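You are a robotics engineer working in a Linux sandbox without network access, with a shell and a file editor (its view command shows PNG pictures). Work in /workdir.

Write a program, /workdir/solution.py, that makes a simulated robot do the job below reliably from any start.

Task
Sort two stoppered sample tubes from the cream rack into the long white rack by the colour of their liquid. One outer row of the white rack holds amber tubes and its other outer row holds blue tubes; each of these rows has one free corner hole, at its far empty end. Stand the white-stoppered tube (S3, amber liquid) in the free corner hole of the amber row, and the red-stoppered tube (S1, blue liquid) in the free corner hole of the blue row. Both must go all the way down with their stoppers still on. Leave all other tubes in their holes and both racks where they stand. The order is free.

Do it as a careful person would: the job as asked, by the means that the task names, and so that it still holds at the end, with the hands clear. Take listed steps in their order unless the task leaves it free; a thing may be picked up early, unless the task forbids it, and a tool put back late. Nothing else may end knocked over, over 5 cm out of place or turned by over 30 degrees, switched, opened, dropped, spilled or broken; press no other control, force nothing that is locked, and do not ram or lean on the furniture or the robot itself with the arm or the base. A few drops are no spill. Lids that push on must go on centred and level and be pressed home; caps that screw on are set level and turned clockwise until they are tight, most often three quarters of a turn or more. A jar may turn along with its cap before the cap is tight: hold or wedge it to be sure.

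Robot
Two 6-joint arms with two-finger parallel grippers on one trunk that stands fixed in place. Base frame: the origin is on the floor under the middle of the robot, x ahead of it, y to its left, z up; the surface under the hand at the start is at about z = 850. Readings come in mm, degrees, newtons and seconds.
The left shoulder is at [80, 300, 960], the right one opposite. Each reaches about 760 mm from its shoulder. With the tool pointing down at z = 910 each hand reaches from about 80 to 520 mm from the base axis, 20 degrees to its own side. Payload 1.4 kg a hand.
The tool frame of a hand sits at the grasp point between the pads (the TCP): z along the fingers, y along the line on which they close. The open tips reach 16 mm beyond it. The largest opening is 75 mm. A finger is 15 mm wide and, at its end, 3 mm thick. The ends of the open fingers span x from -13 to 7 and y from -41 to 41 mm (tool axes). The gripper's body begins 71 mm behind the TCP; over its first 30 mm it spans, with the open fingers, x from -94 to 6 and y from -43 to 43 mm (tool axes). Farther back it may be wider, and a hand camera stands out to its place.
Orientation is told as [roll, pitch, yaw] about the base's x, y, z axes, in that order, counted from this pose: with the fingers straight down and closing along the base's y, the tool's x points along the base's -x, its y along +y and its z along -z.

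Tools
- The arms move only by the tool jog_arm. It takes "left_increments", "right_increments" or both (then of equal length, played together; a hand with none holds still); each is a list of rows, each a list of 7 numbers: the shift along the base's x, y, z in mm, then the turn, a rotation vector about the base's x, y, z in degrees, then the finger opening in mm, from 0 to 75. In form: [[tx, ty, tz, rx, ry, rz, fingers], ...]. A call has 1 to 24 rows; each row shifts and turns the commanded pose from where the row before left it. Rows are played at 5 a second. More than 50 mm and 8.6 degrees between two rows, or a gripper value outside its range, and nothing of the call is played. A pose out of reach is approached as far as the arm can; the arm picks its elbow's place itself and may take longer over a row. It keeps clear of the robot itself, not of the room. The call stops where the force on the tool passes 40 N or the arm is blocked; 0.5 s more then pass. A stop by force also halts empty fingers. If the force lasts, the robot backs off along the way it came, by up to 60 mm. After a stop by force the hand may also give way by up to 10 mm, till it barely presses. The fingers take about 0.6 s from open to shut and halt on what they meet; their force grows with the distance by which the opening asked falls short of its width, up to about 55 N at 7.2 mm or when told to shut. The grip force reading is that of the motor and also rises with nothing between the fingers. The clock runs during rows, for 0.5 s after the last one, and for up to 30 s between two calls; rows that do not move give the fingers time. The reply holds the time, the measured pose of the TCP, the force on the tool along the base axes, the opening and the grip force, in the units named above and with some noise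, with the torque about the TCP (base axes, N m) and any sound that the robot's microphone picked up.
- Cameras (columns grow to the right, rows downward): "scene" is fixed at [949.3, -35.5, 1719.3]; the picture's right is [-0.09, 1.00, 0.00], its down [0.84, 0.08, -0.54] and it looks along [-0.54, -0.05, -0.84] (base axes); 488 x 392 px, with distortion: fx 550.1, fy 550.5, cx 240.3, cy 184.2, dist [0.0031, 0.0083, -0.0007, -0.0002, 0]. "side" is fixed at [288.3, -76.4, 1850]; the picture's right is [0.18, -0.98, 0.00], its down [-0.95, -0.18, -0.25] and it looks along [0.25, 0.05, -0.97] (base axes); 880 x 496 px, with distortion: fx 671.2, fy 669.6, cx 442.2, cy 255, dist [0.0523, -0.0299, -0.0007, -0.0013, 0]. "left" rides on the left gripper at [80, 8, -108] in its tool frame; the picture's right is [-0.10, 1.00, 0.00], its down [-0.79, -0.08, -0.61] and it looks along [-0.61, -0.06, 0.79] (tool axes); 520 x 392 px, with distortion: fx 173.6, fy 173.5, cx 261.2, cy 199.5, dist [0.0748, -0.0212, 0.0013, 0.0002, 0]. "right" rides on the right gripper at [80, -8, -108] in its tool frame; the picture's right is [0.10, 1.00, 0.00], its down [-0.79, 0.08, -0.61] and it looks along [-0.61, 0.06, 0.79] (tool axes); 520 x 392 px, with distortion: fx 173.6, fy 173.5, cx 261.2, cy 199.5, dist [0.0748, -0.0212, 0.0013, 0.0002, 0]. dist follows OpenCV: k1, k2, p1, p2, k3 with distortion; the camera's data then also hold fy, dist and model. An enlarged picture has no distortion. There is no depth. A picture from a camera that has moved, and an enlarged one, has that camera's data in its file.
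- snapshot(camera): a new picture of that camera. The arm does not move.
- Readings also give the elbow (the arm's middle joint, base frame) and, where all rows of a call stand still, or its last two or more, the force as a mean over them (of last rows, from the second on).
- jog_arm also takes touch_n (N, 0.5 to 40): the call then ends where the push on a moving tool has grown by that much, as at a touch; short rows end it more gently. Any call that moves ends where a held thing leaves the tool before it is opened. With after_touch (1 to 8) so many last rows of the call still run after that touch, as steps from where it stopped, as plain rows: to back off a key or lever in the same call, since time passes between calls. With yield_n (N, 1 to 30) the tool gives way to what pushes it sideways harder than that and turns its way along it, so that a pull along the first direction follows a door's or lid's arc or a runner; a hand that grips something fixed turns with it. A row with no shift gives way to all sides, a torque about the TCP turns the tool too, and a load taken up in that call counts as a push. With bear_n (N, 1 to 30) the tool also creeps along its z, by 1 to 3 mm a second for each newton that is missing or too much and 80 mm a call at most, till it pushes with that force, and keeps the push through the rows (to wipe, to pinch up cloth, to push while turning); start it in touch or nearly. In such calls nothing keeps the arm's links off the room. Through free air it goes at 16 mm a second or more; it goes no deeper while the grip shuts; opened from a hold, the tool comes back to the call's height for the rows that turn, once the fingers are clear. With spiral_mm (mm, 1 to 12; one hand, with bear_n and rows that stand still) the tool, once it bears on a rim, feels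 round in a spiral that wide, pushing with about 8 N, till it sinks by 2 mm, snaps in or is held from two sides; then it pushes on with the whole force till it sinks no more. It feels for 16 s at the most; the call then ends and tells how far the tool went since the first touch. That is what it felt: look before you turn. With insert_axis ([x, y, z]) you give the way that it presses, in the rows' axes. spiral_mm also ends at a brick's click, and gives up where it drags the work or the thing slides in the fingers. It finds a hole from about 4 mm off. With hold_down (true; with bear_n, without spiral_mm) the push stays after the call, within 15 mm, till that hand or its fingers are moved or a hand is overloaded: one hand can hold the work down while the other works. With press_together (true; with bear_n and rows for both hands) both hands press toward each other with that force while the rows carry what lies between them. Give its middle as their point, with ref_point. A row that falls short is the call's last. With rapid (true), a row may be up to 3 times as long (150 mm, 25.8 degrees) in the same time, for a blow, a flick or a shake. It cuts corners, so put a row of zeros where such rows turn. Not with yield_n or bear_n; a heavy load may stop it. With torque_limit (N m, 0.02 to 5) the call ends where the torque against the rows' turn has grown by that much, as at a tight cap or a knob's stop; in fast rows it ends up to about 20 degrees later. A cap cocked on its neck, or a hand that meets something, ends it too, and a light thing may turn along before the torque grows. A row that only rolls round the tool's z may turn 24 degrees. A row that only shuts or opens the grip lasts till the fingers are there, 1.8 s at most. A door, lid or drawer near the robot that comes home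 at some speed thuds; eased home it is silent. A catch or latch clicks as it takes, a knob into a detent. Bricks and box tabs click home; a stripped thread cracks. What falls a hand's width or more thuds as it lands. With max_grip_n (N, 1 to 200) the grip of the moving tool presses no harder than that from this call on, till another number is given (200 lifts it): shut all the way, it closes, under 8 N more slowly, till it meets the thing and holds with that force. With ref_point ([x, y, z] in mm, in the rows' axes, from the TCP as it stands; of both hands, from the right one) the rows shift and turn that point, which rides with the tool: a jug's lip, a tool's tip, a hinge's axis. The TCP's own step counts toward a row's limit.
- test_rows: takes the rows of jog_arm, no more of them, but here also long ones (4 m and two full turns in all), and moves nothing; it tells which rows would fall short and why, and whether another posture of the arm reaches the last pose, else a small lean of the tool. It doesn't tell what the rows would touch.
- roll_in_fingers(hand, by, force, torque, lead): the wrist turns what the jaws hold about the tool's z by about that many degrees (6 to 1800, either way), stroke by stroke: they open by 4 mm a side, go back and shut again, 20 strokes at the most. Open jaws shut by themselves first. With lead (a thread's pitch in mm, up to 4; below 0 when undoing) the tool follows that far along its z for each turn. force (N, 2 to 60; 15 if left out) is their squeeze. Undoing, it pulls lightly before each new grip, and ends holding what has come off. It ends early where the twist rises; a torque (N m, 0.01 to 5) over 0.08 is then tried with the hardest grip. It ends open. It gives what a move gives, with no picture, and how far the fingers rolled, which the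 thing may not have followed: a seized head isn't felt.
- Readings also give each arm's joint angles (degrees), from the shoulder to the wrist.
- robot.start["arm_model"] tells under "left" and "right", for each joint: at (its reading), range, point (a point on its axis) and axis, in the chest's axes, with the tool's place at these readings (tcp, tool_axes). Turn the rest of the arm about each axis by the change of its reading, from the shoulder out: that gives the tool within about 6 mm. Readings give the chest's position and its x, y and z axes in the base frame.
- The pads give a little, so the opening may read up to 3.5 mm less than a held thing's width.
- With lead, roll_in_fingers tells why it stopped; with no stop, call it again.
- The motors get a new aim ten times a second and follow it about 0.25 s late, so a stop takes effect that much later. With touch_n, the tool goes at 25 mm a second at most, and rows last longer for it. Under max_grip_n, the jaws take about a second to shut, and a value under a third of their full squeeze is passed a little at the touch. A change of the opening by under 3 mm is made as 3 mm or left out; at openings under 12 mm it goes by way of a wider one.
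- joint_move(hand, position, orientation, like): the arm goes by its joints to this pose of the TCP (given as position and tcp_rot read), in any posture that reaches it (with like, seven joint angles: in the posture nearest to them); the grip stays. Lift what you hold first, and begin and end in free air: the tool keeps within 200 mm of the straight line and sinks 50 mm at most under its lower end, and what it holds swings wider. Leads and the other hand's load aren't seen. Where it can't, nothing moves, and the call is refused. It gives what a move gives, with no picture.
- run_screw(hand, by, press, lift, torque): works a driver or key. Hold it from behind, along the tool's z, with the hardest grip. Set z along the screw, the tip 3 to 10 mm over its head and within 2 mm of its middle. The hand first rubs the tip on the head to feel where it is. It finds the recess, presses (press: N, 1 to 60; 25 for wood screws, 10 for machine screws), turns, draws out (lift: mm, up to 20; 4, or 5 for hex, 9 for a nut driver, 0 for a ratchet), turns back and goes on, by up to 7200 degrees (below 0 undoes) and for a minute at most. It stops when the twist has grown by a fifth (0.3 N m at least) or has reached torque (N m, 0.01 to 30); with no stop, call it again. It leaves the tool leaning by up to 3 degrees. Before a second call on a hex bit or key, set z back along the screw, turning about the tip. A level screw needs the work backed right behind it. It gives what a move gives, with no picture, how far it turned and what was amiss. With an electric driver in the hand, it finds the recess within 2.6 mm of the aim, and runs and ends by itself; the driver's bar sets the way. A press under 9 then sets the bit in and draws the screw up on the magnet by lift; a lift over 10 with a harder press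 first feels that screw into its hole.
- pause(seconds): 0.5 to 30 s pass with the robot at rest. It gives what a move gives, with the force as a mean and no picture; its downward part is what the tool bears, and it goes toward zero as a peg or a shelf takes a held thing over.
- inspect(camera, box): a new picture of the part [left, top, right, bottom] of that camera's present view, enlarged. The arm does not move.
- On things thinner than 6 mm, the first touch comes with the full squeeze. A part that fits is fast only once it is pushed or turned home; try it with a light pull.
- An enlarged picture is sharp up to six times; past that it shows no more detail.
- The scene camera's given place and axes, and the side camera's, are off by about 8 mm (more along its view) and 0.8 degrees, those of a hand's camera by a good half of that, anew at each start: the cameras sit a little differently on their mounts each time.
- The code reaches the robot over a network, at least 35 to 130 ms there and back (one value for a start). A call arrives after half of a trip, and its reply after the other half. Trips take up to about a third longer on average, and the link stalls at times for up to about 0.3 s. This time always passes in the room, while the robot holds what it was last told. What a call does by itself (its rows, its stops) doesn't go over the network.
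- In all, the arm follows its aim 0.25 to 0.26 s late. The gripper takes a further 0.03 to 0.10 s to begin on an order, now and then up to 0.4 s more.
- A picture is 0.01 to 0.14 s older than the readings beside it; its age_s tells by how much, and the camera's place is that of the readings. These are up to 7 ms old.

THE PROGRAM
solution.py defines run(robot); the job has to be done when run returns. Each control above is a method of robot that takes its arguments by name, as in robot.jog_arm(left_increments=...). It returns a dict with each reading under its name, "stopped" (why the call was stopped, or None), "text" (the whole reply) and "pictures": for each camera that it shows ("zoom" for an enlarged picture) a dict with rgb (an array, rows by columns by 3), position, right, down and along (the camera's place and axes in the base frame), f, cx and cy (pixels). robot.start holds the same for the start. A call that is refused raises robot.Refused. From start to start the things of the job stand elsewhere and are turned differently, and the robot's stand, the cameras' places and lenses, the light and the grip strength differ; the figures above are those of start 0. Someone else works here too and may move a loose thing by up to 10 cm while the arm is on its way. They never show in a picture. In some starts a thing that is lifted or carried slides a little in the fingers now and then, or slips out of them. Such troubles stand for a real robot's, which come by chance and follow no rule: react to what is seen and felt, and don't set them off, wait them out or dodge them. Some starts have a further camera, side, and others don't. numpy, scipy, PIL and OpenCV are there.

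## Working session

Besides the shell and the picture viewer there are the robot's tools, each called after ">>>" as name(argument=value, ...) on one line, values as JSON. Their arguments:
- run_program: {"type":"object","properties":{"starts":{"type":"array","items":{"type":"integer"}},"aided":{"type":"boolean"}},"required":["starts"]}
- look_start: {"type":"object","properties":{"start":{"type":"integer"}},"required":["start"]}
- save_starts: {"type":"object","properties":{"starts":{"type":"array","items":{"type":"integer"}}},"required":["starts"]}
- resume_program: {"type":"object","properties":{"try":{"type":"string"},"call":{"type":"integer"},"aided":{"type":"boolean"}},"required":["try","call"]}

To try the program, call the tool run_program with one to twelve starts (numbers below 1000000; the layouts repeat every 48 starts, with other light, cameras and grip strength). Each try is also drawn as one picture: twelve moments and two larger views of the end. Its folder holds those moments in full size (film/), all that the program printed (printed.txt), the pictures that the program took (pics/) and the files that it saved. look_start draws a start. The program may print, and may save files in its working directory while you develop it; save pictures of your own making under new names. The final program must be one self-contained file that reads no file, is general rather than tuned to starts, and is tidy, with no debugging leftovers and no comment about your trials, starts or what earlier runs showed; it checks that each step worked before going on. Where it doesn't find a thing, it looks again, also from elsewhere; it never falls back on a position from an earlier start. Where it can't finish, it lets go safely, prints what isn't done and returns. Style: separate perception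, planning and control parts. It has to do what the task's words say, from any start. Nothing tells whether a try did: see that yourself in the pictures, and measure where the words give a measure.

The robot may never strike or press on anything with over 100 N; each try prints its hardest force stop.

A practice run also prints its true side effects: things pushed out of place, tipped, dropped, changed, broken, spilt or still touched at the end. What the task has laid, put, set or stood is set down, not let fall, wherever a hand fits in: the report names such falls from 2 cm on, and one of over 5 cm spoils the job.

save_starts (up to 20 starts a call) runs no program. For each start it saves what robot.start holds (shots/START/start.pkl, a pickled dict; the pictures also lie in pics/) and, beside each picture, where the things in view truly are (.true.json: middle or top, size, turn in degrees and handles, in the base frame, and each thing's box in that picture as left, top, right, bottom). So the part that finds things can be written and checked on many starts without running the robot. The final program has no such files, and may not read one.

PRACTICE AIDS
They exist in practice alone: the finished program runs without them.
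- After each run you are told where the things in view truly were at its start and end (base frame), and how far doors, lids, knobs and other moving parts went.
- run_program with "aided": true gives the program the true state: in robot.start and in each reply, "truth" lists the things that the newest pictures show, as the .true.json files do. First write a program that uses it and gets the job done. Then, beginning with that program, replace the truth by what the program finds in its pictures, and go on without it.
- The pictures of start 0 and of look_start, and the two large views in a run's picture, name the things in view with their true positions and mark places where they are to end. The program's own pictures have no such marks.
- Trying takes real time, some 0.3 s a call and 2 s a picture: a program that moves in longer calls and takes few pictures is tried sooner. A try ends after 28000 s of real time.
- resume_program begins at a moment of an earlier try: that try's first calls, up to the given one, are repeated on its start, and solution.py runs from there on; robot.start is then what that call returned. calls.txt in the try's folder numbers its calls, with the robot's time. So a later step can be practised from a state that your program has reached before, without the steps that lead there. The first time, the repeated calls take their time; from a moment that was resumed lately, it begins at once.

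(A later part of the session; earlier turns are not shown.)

```bash
cd /workdir && cat src/d_kinematics.py src/e_planner.py src/f_control.py
```

```text
# ----------------------------------------------------------------------------- planning

STRAIGHTEST_ELBOW = np.radians(20.0)
GRIP_POINT = np.array([FINGER_EDGE, 0.0, 13.5])     # where a held tube crosses the fingers' lower edge
PICK_OPENING, RELEASE_OPENING = 30.0, 26.0
TRAVEL_Z = TABLE_Z + 265.0      # a hand at this height carries a tube over everything in the racks


class Chain:
    """Kinematics of one arm, from the model that the robot gives."""

    def __init__(self, start, hand):
        model = start["arm_model"][hand]
        chest = frame(np.array(start["chest axes"]).T, start["chest position"])
        self.used = [i for i, (low, high) in enumerate(model["range"]) if high > low]
        self.home = np.radians(model["at"])[self.used]
        self.limits = np.radians(model["range"])[self.used]
        self.points = apply(chest, model["point"])[self.used]
        self.axes = unit(np.array(model["axis"])[self.used] @ chest[:3, :3].T)
        self.tool = chest @ frame(np.array(model["tool_axes"]).T, model["tcp"])
        self.base = self.points[0] * (1, 1, 0)
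        shoulder, elbow, wrist, _, hand_joint = self.points[1:]
        hub = hand_joint + self.axes[5] * ((self.points[4] - hand_joint) @ self.axes[5])
        self.hub = apply(inverse(self.tool), hub)       # where the last two axes meet
        self.link = np.linalg.norm(hub - wrist)
        self.span = np.linalg.norm(elbow - shoulder) + np.linalg.norm(wrist - elbow) - 3.5

    def forward(self, joints):
        """The tool's pose, the Jacobian, and a point on each joint's axis."""
        pose, points, axes = np.eye(4), np.empty((6, 3)), np.empty((6, 3))
        for i, angle in enumerate(joints - self.home):
            points[i], axes[i] = apply(pose, self.points[i]), pose[:3, :3] @ self.axes[i]
            pose = pose @ nudge(np.r_[0, 0, 0, self.axes[i] * angle], self.points[i])
        pose = pose @ self.tool
        return pose, np.r_[np.cross(axes, pose[:3, 3] - points).T, axes.T], points

    def pose(self, joints):
        return self.forward(joints)[0]

    def solve(self, pose, joints):
        """Joint angles for a pose, from a first guess, and how far (mm) they fall short of it."""
        weights = np.repeat([1.0, 200.0], 3)
        low, high = self.limits.T + [[0.03], [-0.03]]
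        low[2] = STRAIGHTEST_ELBOW
        for _ in range(40):
            reached, jacobian, _ = self.forward(joints)
            error = difference(pose, reached) * weights
            if np.abs(error).max() < 0.02:
                break
            jacobian = jacobian * weights[:, None]
            step = np.linalg.solve(jacobian.T @ jacobian + 4 * np.eye(6), jacobian.T @ error)
            moved = np.clip(joints + step * min(1, 0.4 / np.abs(step).max()), low, high)
            if np.abs(moved - joints).max() < 1e-5:
                break
            joints = moved
        return joints, np.linalg.norm(error)

    def spare_reach(self, pose):
        """How much farther the wrist could be from the shoulder than it is in this pose."""
        hub = apply(pose, self.hub)
        outward = unit((hub - self.base) * (1, 1, 0))
        normal = np.cross(UP, outward)
        wrist = hub - self.link * unit(pose[:3, 2] - normal * (pose[:3, 2] @ normal))
        offset = self.points[1] - self.base
        return self.span - np.linalg.norm(wrist - self.base - np.hypot(*offset[:2]) * outward - offset[2] * UP)

    def within_reach(self, pose, spare=8.0):
        """The pose, drawn toward the arm's upright axis as far as that is needed."""
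        inward = unit((self.base - pose[:3, 3]) * (1, 1, 0))
        for _ in range(6):
            pose = frame(None, inward * max(spare - self.spare_reach(pose), 0)) @ pose
        return pose

    def can_take(self, pose):
        """Whether the joints' ranges allow this pose, or the nearest one in reach."""
        guess = np.r_[np.radians(self.bearing(pose[:3, 3])), self.home[1:3], 0.0, self.home[4:]]
        return self.solve(self.within_reach(pose), guess)[1] < 1.0

    def bearing(self, point):
        """Direction (degrees) of a point from the arm's upright axis."""
        return np.degrees(np.arctan2(point[1] - self.base[1], point[0] - self.base[0]))

    def sweep(self, a, b, shift=25.0, swing=5.0):
        """Poses from a (left out) to b, on an arc round the arm's upright axis."""
        spins = [nudge(np.r_[0, 0, 0, np.radians(self.bearing(pose[:3, 3])) * UP], self.base) for pose in (a, b)]
        near, far = inverse(spins[0]) @ a, inverse(spins[1]) @ b
        whole, local = difference(b, a), difference(far, near)
        spin = turn_vector(spins[1][:3, :3] @ spins[0][:3, :3].T)
        count = int(np.ceil(max(np.linalg.norm(whole[:3]) / shift, np.degrees(np.linalg.norm(whole[3:])) / swing, 1)))
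        return [nudge(np.r_[0, 0, 0, spin * t], self.base) @ spins[0] @ nudge(local * t, near[:3, 3]) @ near
                for t in np.arange(1, count + 1) / count]


Slot = namedtuple("Slot", "rack hole")
Plan = namedtuple("Plan", "cost hand pitch pick_turn place_turn")


def slot_point(places, slot, height):
    """The point on a hole's axis at this height over the table."""
    return apply(places[slot.rack], (*slot.hole, height))


def grip_height(pitch):
    """How far over a tube's bottom the fingers take it, so that they hold the glass and not the stopper."""
    sin, cos = np.sin(np.radians(pitch)), np.cos(np.radians(pitch))
    return TUBE_LENGTH - max(24.0 / sin, 16.5 / (sin - cos))


def grip_pose(chain, bottom, pitch, aside):
    """The tool's pose at an upright tube; aside (degrees) turns it out of the arm's plane."""
    rotation = tool_rotation(pitch, chain.bearing(bottom) + aside)
    return frame(rotation, bottom + grip_height(pitch) * UP - rotation @ GRIP_POINT)


def carry_pose(chain, bottom, held, aside):
    """The tool's pose that holds a tube upright with its bottom there; held is the tube's pose on the tool."""
    pitch = np.degrees(np.arctan2(-held[0, 2], -held[2, 2]))
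    rotation = tool_rotation(pitch, chain.bearing(bottom) + aside)
    rotation = turn_onto(rotation @ held[:3, 2], UP) @ rotation
    return frame(rotation, bottom - rotation @ held[:3, 3])


def look_pose(chain, point, distance, dip):
    """A pose from which the hand's camera looks down at a point; dip is in degrees."""
    yaw = chain.bearing(point)
    sight = tool_rotation(90 - dip, yaw)[:, 2]
    rotation = tool_rotation(78 - dip, yaw)
    return chain.within_reach(frame(rotation, point - distance * sight - rotation @ (80, 0, -108)), 15.0)


def clearance(pose, shape, places, own):
    """The room (mm) that is left round the gripper beyond its margins; own is the slot that it works at."""
    def gap(sideways, upward):
        return np.where((sideways > 0) & (upward > 0), np.hypot(sideways, upward), np.maximum(sideways, upward))

    gaps = []
    for rack, place in places.items():
        points = apply(inverse(place) @ pose, shape[:, :3])
        gaps.append(points[:, 2] - 4.0)
        for middle, half, top in rack.blocks:
            gaps.append(gap((np.abs(points[:, :2] - middle) - half).max(1), points[:, 2] - top) - 5.0)
        for hole, top in rack.tubes.items():
            if (rack, hole) != own:
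                gaps.append(gap(np.hypot(*(points[:, :2] - hole).T) - STOPPER_RADIUS, points[:, 2] - top) - 6.0)
    return (np.min(gaps, 0) - shape[:, 3]).min()


def release_height(chain, camera_y, places, slot, held, aside):
    """How near to its seat a tube can be lowered before the gripper would touch something."""
    shape = gripper_points(RELEASE_OPENING, camera_y)
    seated = carry_pose(chain, slot_point(places, slot, slot.rack.seat), held, aside)
    height = 0.0
    while height < 60 and (room := clearance(frame(None, height * UP) @ seated, shape, places, slot)) < -0.2:
        height += max(-room, 1.0)
    return height


def plan_transfer(hand, places, source, target):
    """The best way for this hand to take a tube from one slot to another, or None."""
    def strain(pose):
        spare = chain.spare_reach(pose)
        return 0.02 * max(30 - spare, 0) ** 2 + (np.inf if spare < -15 else 0)

    def best_turn(cost_and_pose):
        options = sorted((*cost_and_pose(aside), aside) for aside in range(-24, 25, 8))
        return next(((cost, aside) for cost, _, pose, aside in options if cost < np.inf and chain.can_take(pose)),
                    (np.inf, 0))

    def picking(aside):
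        pose = grip_pose(chain, slot_point(places, source, source.rack.seat), pitch, aside)
        room = clearance(pose, shape, places, source)
        cost = strain(frame(None, 55 * UP) @ pose) + 0.3 * max(5 - room, 0) ** 2 + (np.inf if room < -5 else 0)
        return cost + 0.01 * aside ** 2, aside, pose

    def placing(aside):
        pose = carry_pose(chain, slot_point(places, target, target.rack.top + 8), held, aside)
        height = release_height(chain, hand.camera_y, places, target, held, aside) if strain(pose) < np.inf else np.inf
        return strain(pose) + 0.2 * max(height - 10, 0) ** 2 + 0.015 * aside ** 2, aside, pose

    chain, shape, plans = hand.chain, gripper_points(PICK_OPENING, hand.camera_y), []
    for pitch in range(64, 100, 2):
        bottom = slot_point(places, source, source.rack.seat)
        held = inverse(grip_pose(chain, bottom, pitch, 0)) @ frame(None, bottom)
        pick_cost, pick_turn = best_turn(picking)
        if pick_cost < np.inf:
            place_cost, place_turn = best_turn(placing)
            plans.append(Plan(pick_cost + place_cost + 0.04 * (pitch - 60) ** 2, hand, pitch, pick_turn, place_turn))
    return min((plan for plan in plans if plan.cost < np.inf), key=lambda plan: plan.cost, default=None)


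# ----------------------------------------------------------------------------- control

GRIP_FORCE = 3.0
CREEP_PACE = 0.8        # mm a row
GLASS_WIDTHS = (9.0, 12.2)      # what the opening reads when the pads are on a tube's glass


class Trouble(Exception):
    """A step didn't work out."""


class Arm:
    """Drives one arm. Its poses are as the motors read them."""

    def __init__(self, robot, side):
        self.robot, self.side = robot, side
        self.chain = Chain(robot.start, side)
        self.read(robot.start)
        self.command, self.opening = self.pose, 75.0

    def read(self, reply):
        roll, pitch, yaw = reply[self.side + "_tcp_rot"]
        self.pose = frame(tool_rotation(-pitch, yaw, roll), reply[self.side + "_position"])
        self.joints = np.radians(reply[self.side + "_joint angles"])[self.chain.used]
        self.width = reply[self.side + "_gripper_width"]

    def play(self, commands, **options):
        """Commands these poses one after the other and reads where the arm got to."""
        steps = [difference(b, a) for a, b in zip([self.command, *commands], commands)]
        rows = [[*map(float, step[:3]), *map(float, np.degrees(step[3:])), float(self.opening)] for step in steps]
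        for first in range(0, len(rows), 24):
            reply = self.robot.jog_arm(**{self.side + "_increments": rows[first:first + 24]}, **options)
            self.read(reply)
            if reply["stopped"]:
                self.command = self.pose
                raise Trouble(f"the {self.side} arm was stopped: {reply['stopped']}")
        self.command = commands[-1]

    def go(self, *poses, pace=25.0):
        """Commands a path through these poses, in rows of at most pace mm."""
        self.play([step for a, b in zip([self.command, *poses], poses) for step in self.chain.sweep(a, b, pace)])

    def set_opening(self, opening):
        self.opening = opening
        self.play([self.command] * 2)

    def grip(self):
        self.opening = 0.0
        self.play([self.command] * 9, max_grip_n=GRIP_FORCE)

    def holding(self):
        return self.opening == 0 and self.width > GLASS_WIDTHS[0]
```

```bash
cd /workdir && cat src/g_hand.py src/h_skills.py src/i_job.py dbg.py pc.py mk.sh
```

```text
class Hand(Arm):
    """An arm that steers by its camera.

    The motors read a pose that is some way off, so each hand keeps its own places for the racks,
    and the tilt that sets the racks upright in its pictures.
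    """

    def __init__(self, robot, side):
        super().__init__(robot, side)
        self.lens = View(robot.start["pictures"][side])
        self.mount = inverse(self.pose) @ self.lens.pose
        self.camera_y = self.mount[1, 3]
        self.tilt = np.eye(3)
        self.places = {}
        self.colour = None      # the sample in the fingers
        self.held = None        # and its pose on the tool

    def tool(self):
        return frame(self.tilt @ self.pose[:3, :3], self.pose[:3, 3])

    def camera(self):
        return self.tool() @ self.mount

    def tube_in(self, rack):
        """The held tube's pose in a rack's frame."""
        return inverse(self.places[rack]) @ self.tool() @ self.held

    def zoom(self, points, margin=8.0):
        return enlarge(self.robot, self.side, self.lens, points, margin)

    def snapshot(self):
        return View(self.robot.snapshot(camera=self.side)["pictures"][self.side])

    def calibrate(self):
        """Finds where the camera sits on the tool; the fingers have to be open before something light."""
        tips = [[FINGER_EDGE, side * 42, z] for side in (-1, 1) for z in (-25, FINGER_REACH + 8)]
        mount = find_mount(self.zoom(apply(inverse(self.mount), tips)), self.mount, self.width)
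        if mount is not None:
            self.mount = mount
        return mount is not None

    def note(self, rack, seen):
        """Takes in that the rack has this pose in the camera's frame."""
        self.tilt = turn_onto((self.pose @ self.mount @ seen)[:3, 2], UP)
        self.places[rack] = self.camera() @ seen

    def locate(self, rack, wide=False):
        """Finds a rack near where it is expected; returns the picture and the rack's pose in it."""
        expected = inverse(self.camera()) @ self.places[rack]
        for swing in (0.2,) if wide else (0.0, 0.12):
            pose = fit_rack(self.snapshot(), rack, expected, swing)[0] if swing else expected
            points = apply(pose, rack.edges[:, :3])
            points = points[self.lens.inside(self.lens.pixels(points), -20)]
            if len(points) < 60:
                continue
            if wide:
                points = np.r_[points, apply(pose, np.insert(rack.holes.reshape(-1, 2), 2, rack.seat + 115, axis=1))]
            view = self.zoom(points)
            pose, score = fit_rack(view, rack, pose, 0.02 if swing else 0.04)
            if score > GOOD_FIT:
                self.note(rack, pose)
                return view, pose
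        raise Trouble(f"the {self.side} camera doesn't see the {rack.name} rack where it should be")

    def fit_tube(self, parts, spread):
        """Finds how the tube lies in the fingers, from a picture of each of these stretches of it."""
        if not self.holding():
            raise Trouble("the tube has left the fingers")
        in_camera = inverse(self.mount) @ self.held
        sights = [(self.zoom(apply(in_camera, np.outer(part, UP)), 4.0), self.mount) for part in parts]
        axis = self.held[:3, 2]
        across = unit(np.cross((0, 1, 0), axis))
        pivot = frame(np.c_[across, np.cross(axis, across), axis], apply(self.held, 80 * UP))
        held, edges, liquid = TubeFit(sights, self.colour, self.held, pivot, (*spread, 0.001)).best()
        if edges < 0.45 or liquid < 0.1:
            return False
        self.held = held
        return True

    def measure_tube(self, afresh=False):
        """Measures the held tube by its two ends, after a view of all of it if it may lie far off."""
        ends = ((75, 118), (-14, 30)), (1.5, 0.5, 0.7, 0.005, 0.025)
        if not afresh and self.fit_tube(*ends):
            return
        if not (self.fit_tube(((-25, 125),), (2.0, 1.0, 6.0, 0.03, 0.08)) and self.fit_tube(*ends)):
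            raise Trouble("the tube doesn't show between the fingers")

    def as_read(self, pose, spare=0.0):
        """What to command for a pose, drawn into the arm's reach."""
        return self.chain.within_reach(frame(self.tilt.T @ pose[:3, :3], pose[:3, 3]), spare)

    def travel(self, pose):
        """Goes to a pose by way of a height at which nothing is in the way."""
        pose = self.as_read(pose)
        ends = [frame(end[:3, :3], (*end[:2, 3], max(end[2, 3], TRAVEL_Z))) for end in (self.command, pose)]
        self.go(*map(self.chain.within_reach, ends), pose)

    def look_at(self, slot):
        """Goes to where the camera has a slot's rack in full view, and finds the rack."""
        distance, dip = (280.0, 43.0) if self.holding() else (250.0, 35.0)
        self.travel(look_pose(self.chain, slot_point(self.places, slot, slot.rack.top), distance, dip))
        return self.locate(slot.rack, wide=True)

    def steer(self, shift, spin=(0, 0, 0)):
        """Moves the command by a shift and a turn."""
        self.go(nudge(np.r_[shift, spin], self.command[:3, 3]) @ self.command, pace=15.0)

    def creep(self, shift, spin=(0, 0, 0), about=None):
        """Moves the command very slowly by a shift, and by a turn about a point (the TCP if none is given)."""
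        centre = self.command[:3, 3] + (0 if about is None else about - self.pose[:3, 3])
        count = int(np.ceil(max(np.linalg.norm(shift), 150 * np.linalg.norm(spin), 1.0) / CREEP_PACE))
        self.play([nudge(np.r_[shift, spin] * t, centre) @ self.command for t in np.arange(1, count + 1) / count])

    def approach(self, pose):
        """Moves by what lies between the tool, as it was last seen, and a pose."""
        error = difference(self.chain.within_reach(pose, -3.0), self.tool())
        self.steer(error[:3], error[3:] * (np.abs(error[3:]).max() > 0.008))


def pick(hand, plan, slot, colour):
    """Takes a tube by its glass, just under the stopper, and draws it out of its rack."""
    def goal(height):
        bottom = slot_point(hand.places, slot, slot.rack.seat + height)
        return grip_pose(hand.chain, bottom, plan.pitch, plan.pick_turn)

    def settle(height, sideways, upward, gain):
        for _ in range(8):
            error = difference(goal(height), hand.tool())[:3]
            if np.hypot(*error[:2]) < sideways and abs(error[2]) < upward:
                return
            hand.steer(gain * error)
            hand.locate(slot.rack)
        if np.linalg.norm(error) > 2 * np.hypot(sideways, upward):
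            raise Trouble("the hand doesn't come to rest at the tube")

    hand.opening = 44.0
    hand.go(hand.as_read(goal(72)))
    hand.locate(slot.rack)
    hand.approach(goal(52))
    hand.locate(slot.rack)
    settle(48, 3.0, 8.0, 0.9)
    hand.opening = PICK_OPENING
    for height in (32, 16, 6):
        hand.approach(goal(height))
        hand.locate(slot.rack)
    for lower in (0, 4):
        settle(-lower, 1.4, 1.8, 0.75)
        hand.grip()
        if GLASS_WIDTHS[0] < hand.width < GLASS_WIDTHS[1]:
            break
        hand.set_opening(PICK_OPENING)
        hand.locate(slot.rack)
    else:
        raise Trouble("the fingers don't close on the glass")
    hand.locate(slot.rack)
    gripped = hand.tool()
    hand.colour = colour
    hand.held = inverse(gripped) @ frame(None, slot_point(hand.places, slot, slot.rack.seat))
    depth = slot.rack.top - slot.rack.seat
    for height in (0.35 * depth, 0.75 * depth, depth + 20):
        hand.steer(gripped[:3, 3] + height * UP - hand.pose[:3, 3])


def align(hand, plan, slot):
    """Brings the held tube upright, its bottom some way over a hole."""
    def goal(height):
        return carry_pose(hand.chain, slot_point(hand.places, slot, slot.rack.top + height), hand.held, plan.place_turn)

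    hand.go(hand.as_read(goal(66)))
    hand.locate(slot.rack)
    for height in (44, 38):
        hand.approach(goal(height))
        hand.locate(slot.rack)


def lower(hand, plan, slot):
    """Eases the held tube down along a hole's axis as far as the hand fits; False if it sticks on the way."""
    rack = slot.rack
    checks = [rack.top + 34, rack.top + 12]     # heights at which the tube is measured again
    lag = waited = 0.0
    for _ in range(70):
        if checks and hand.tube_in(rack)[2, 3] < checks[0]:
            hand.measure_tube()
            checks.pop(0)
        if not hand.holding():
            raise Trouble("the tube has left the fingers")
        tube = hand.tube_in(rack)
        height = tube[2, 3]
        end = rack.seat + release_height(hand.chain, hand.camera_y, hand.places, slot, hand.held, plan.place_turn)
        if height < end + 1.5:
            return True
        if lag > 8.0:
            return height < rack.guide - 10
        pivot = np.clip(rack.top - height, 0, 50) / 2 * UP
        miss = np.r_[slot.hole - apply(tube, pivot)[:2], 0]
        spin = np.cross(tube[:3, 2], UP)
        error = np.linalg.norm(miss) + 35 * np.linalg.norm(spin)
        gap = min((height - plate for plate in (rack.top, rack.guide) if height - plate > -5), default=np.inf)
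        drop = min(np.clip(gap / 3, 3.0, 6.0), 0.5 * (height - end) + 0.5)
        if -1 < gap < 7 and error > 1.1 + 0.1 * waited:
            drop, waited = 0.5, waited + 1
        to_base = hand.places[rack][:3, :3]
        hand.creep(to_base @ (0.6 * miss - drop * UP), to_base @ spin * 0.5, apply(hand.tool() @ hand.held, pivot))
        hand.locate(rack)
        sunk = height - hand.tube_in(rack)[2, 3]
        lag = max(lag + drop - sunk - 0.5, 0.0) if height - sunk < rack.top + 1.5 else 0.0
    return False


def back_out(hand, slot):
    """Eases the held tube up along a hole's axis till it is clear of the hole."""
    rack = slot.rack
    for _ in range(20):
        tube = hand.tube_in(rack)
        if tube[2, 3] > rack.top + 8:
            return
        pivot = np.clip(rack.top - tube[2, 3], 0, 50) / 2 * UP
        to_base = hand.places[rack][:3, :3]
        shift = np.r_[0.6 * (slot.hole - apply(tube, pivot)[:2]), 6.0]
        hand.creep(to_base @ shift, to_base @ np.cross(tube[:3, 2], UP) * 0.5, apply(hand.tool() @ hand.held, pivot))
        hand.locate(rack)


def place(hand, plan, slot):
    """Stands the held tube in a slot and backs away."""
    hand.measure_tube(afresh=True)
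    for _ in range(3):
        align(hand, plan, slot)
        if lower(hand, plan, slot):
            break
        back_out(hand, slot)
    else:
        raise Trouble("the tube sticks in its hole")
    hand.set_opening(RELEASE_OPENING)
    hand.colour = hand.held = None
    hand.steer(35 * UP - 20 * hand.tool()[:3, 2])


# ----------------------------------------------------------------------------- the job

NAMES = {BLUE: "S1 (blue, red stopper)", AMBER: "S3 (amber, white stopper)"}


class Job:
    def __init__(self, robot):
        self.robot = robot
        self.hands = [Hand(robot, side) for side in ("left", "right")]
        self.cream, self.white = cream_rack(), None
        self.slots = {}     # where each sample is known to stand

    def goal(self, colour):
        return Slot(self.white, self.white.goals[colour])

    def park(self, hand):
        yaw = 40.0 if hand.side == "left" else -10.0
        hand.travel(frame(tool_rotation(65, yaw), hand.chain.base + turn(np.radians(yaw) * UP) @ (420, 0, TRAVEL_Z + 10)))

    def get_ready(self):
        for hand in self.hands:
            hand.go(frame(None, 90 * UP) @ hand.command)
            for pitch, yaw in ((80, 0), (92, 0), (80, 15), (80, -15), (65, 0)):
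                hand.go(frame(tool_rotation(pitch, yaw), hand.chain.base + (470, 0, TRAVEL_Z + 10)))
                if hand.calibrate():
                    break

    def survey(self):
        """Finds both racks with the fixed cameras."""
        for hand in self.hands:
            self.park(hand)
        whites = [self.white] if self.white else [white_rack(), white_rack(mirrored=True)]
        places = {}
        for models in ([self.cream], whites):
            for camera in [name for name in ("side", "scene") if name in self.robot.start["pictures"]]:
                whole = View(self.robot.snapshot(camera=camera)["pictures"][camera])
                score, rack, pose = search_rack(self.robot, camera, whole, models)
                if score > GOOD_FIT:
                    places[rack] = standing(whole.pose @ pose)
                    break
            else:
                raise Trouble(f"the {models[0].name} rack isn't seen")
        self.white = list(places)[1]
        before = self.hands[0].places.get(self.cream, places[self.cream])
        if before[:3, 0] @ places[self.cream][:3, 0] < 0:       # its two ends look alike
            places[self.cream] = places[self.cream] @ frame(turn(np.pi * UP))
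        for hand in self.hands:
            hand.places = dict(places)

    def find_samples(self):
        hand = min(self.hands, key=lambda hand: np.linalg.norm(hand.places[self.cream][:3, 3] - hand.chain.base))
        view, pose = hand.look_at(Slot(self.cream, (0, 0)))
        tubes, samples = read_rack(view, self.cream, pose)
        self.cream.tubes = {hole: self.cream.seat + TUBE_LENGTH + STOPPER_HEIGHT * (hole in samples.values())
                            for hole in tubes}
        self.slots.update({colour: Slot(self.cream, hole) for colour, hole in samples.items()})

    def fetch(self, colour):
        source, target = self.slots[colour], self.goal(colour)
        plans = [plan_transfer(hand, hand.places, source, target) for hand in self.hands]
        plan = min(filter(None, plans), key=lambda plan: plan.cost, default=None)
        if plan is None:
            raise Trouble("neither hand reaches both holes")
        hand = plan.hand
        for other in self.hands:
            if other is not hand:
                self.park(other)
        hand.look_at(source)
        self.plan = plan_transfer(hand, hand.places, source, target) or plan
        pick(hand, self.plan, source, colour)
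        del source.rack.tubes[source.hole], self.slots[colour]

    def deliver(self, hand):
        colour, target = hand.colour, self.goal(hand.colour)
        hand.look_at(target)
        place(hand, self.plan, target)
        target.rack.tubes[target.hole] = target.rack.seat + TUBE_LENGTH + STOPPER_HEIGHT
        self.slots[colour] = target
        hand.look_at(target)

    def work(self):
        self.survey()
        for hand in self.hands:
            if hand.colour is not None and hand.holding():
                self.deliver(hand)
            hand.colour = hand.held = None
        if len(self.slots) < 2:
            self.find_samples()
        for colour in (BLUE, AMBER):
            if colour not in self.slots:
                raise Trouble(f"{NAMES[colour]} isn't seen")
            if self.slots[colour] != self.goal(colour):
                self.fetch(colour)
                self.deliver(self.plan.hand)

    def run(self):
        self.get_ready()
        for _ in range(3):
            try:
                self.work()
                break
            except Trouble as trouble:
                print(trouble)
        for hand in self.hands:
            self.park(hand)


def run(robot):
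    Job(robot).run()


# ---- development logging
import pickle,time,traceback,functools
np.set_printoptions(precision=1,suppress=True,linewidth=200)
LOG=open('log.txt','w'); T0=time.time(); DATA=[]; CALLS=[0]; LAST={}
import re
def log(*a): print(f'[{CALLS[0]}]',re.sub(r' +',' ',' '.join(map(str,a))).replace('[ ','[').replace(' ]',']'),file=LOG,flush=True)
def wrap(owner,name,after):
    old=getattr(owner,name) if isinstance(owner,type) else globals()[name]
    @functools.wraps(old)
    def new(*a,**k):
        r=old(*a,**k); after(r,*a,**k); return r
    setattr(owner,name,new) if isinstance(owner,type) else globals().__setitem__(name,new)
def announce(name):
    old=globals()[name]
    def new(*a,**k):
        log('>>',name); CUR['slot']=next((x for x in a if isinstance(x,Slot)),None); r=old(*a,**k); log('<<',name,r); return r
    globals()[name]=new
CUR={'slot':None}; BAD=[]
for n in ('pick','align','lower','back_out','place'): announce(n)
wrap(None,'fit_rack',lambda r,*a,**k:LAST.setdefault('s',[]).append(round(float(r[1]),2)))
def state(h):
    s=CUR['slot']; o=''
    if s:
        if h.held is None:
            T=h.tool(); e=apply(T,GRIP_POINT)-slot_point(h.places,s,s.rack.seat); o=f'grip pt {turn(-np.radians(h.chain.bearing(T[:3,3]))*UP)@e} pitch {np.degrees(np.arccos(-T[2,2])):.1f}'
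        else:
            T=inverse(h.places[s.rack])@h.tool()@h.held; o=f'tip {T[:3,3]-np.r_[s.hole,s.rack.top]} lean {np.degrees(T[:2,2])}'
    return o+f' lead {difference(h.command,h.pose)[:3]} w {h.width} spare {h.chain.spare_reach(h.command):.0f}'
wrap(Hand,'locate',lambda r,h,rack,wide=False:log(h.side[0],rack.name,LAST.pop('s',None),state(h),(f'place {h.places[rack][:3,3]} tilt {np.degrees(turn_vector(h.tilt))}' if wide else '')))
wrap(TubeFit,'best',lambda r,f:log('  tube',round(r[1],2),round(r[2],2),'moved tip',apply(inverse(f.pivot)@r[0],0*UP)-apply(inverse(f.pivot)@f.start,0*UP),'top',apply(inverse(f.pivot)@r[0],100*UP)-apply(inverse(f.pivot)@f.start,100*UP)))
wrap(Hand,'calibrate',lambda r,h:log('mount',h.side,r,h.mount[:3,3]))
wrap(Arm,'grip',lambda r,h:log('grip',h.width))
wrap(None,'search_rack',lambda r,robot,cam,whole,models:log('search',cam,models[0].name,LAST.pop('s',None),None if r[1] is None else ((whole.pose@r[2])[:3,3],np.degrees(turn_vector((whole.pose@r[2])[:3,:3])))))
wrap(None,'read_rack',lambda r,*a:log('contents',np.array(r[0]).tolist(),{k:np.array(v).tolist() for k,v in r[1].items()}))
wrap(None,'plan_transfer',lambda r,h,*a:log('plan',h.side,r and (round(r.cost),*r[2:])))
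wrap(Trouble,'__init__',lambda r,s,*a:log('TROUBLE',*a,LAST.pop('s',None)))
class Proxy:
    def __init__(s,robot): s._r=robot; s.start=robot.start; s.Refused=robot.Refused
    def __getattr__(s,n):
        def call(**k):
            if len(BAD)>1: raise SystemError('blow-up?')
            CALLS[0]+=1; t=time.time(); r=getattr(s._r,n)(**k)
            LAST.update({h:r.get(h+'_wrist_force') for h in ('left','right')})
            if n=='jog_arm' and time.time()-t>20+4*len(k.get('left_increments') or k.get('right_increments'))*.2: log('SLOW',time.time()-t); BAD.append(1)
            if r.get('stopped'): log('STOPPED',r['stopped'])
            for line in r['text'].splitlines():
                if any(w in line for w in ('sound','thud','click','heard','short')): log('TEXT',line[:200])
            return r
        return call
_run=run
def run(robot):
    try: _run(Proxy(robot))
    except Exception: log(traceback.format_exc()[-700:]); print(traceback.format_exc()[-120:])
    log('real',round(time.time()-T0))
"""tile the pictures taken at given call numbers: pc.py RUN scale cols call..."""
import sys,glob,cv2,re
from tile import tile
def pics(run):
    calls=[l.split() for l in open(run+'/calls.txt') if re.match(r'\d+ ',l)]
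    ids=[int(c[0]) for c in calls if c[3] in('inspect','snapshot')]
    files=sorted(f for f in glob.glob(run+'/pics/*.png') if '/000_' not in f)
    files.sort(key=lambda f:int(f.split('/')[-1].split('_')[0]))
    assert len(ids)==len(files),(len(ids),len(files))
    return dict(zip(ids,files))
if __name__=='__main__':
    ims=[]; run=None
    for a in sys.argv[3:]:
        if not a.isdigit(): run='runs/'+a; P=pics(run); continue
        im=cv2.imread(P[int(a)])
        if 'scene' not in P[int(a)] and 'side' not in P[int(a)]: im=im[::-1,::-1].copy()
        cv2.putText(im,a,(4,16),0,.55,(0,255,0),2); ims.append(im)
    tile(ims,int(sys.argv[2]),'v/a.png',float(sys.argv[1]))
#!/bin/bash
cd /workdir; cat src/[a-z]_*.py $@ > solution.py; python3 -m py_compile solution.py
```

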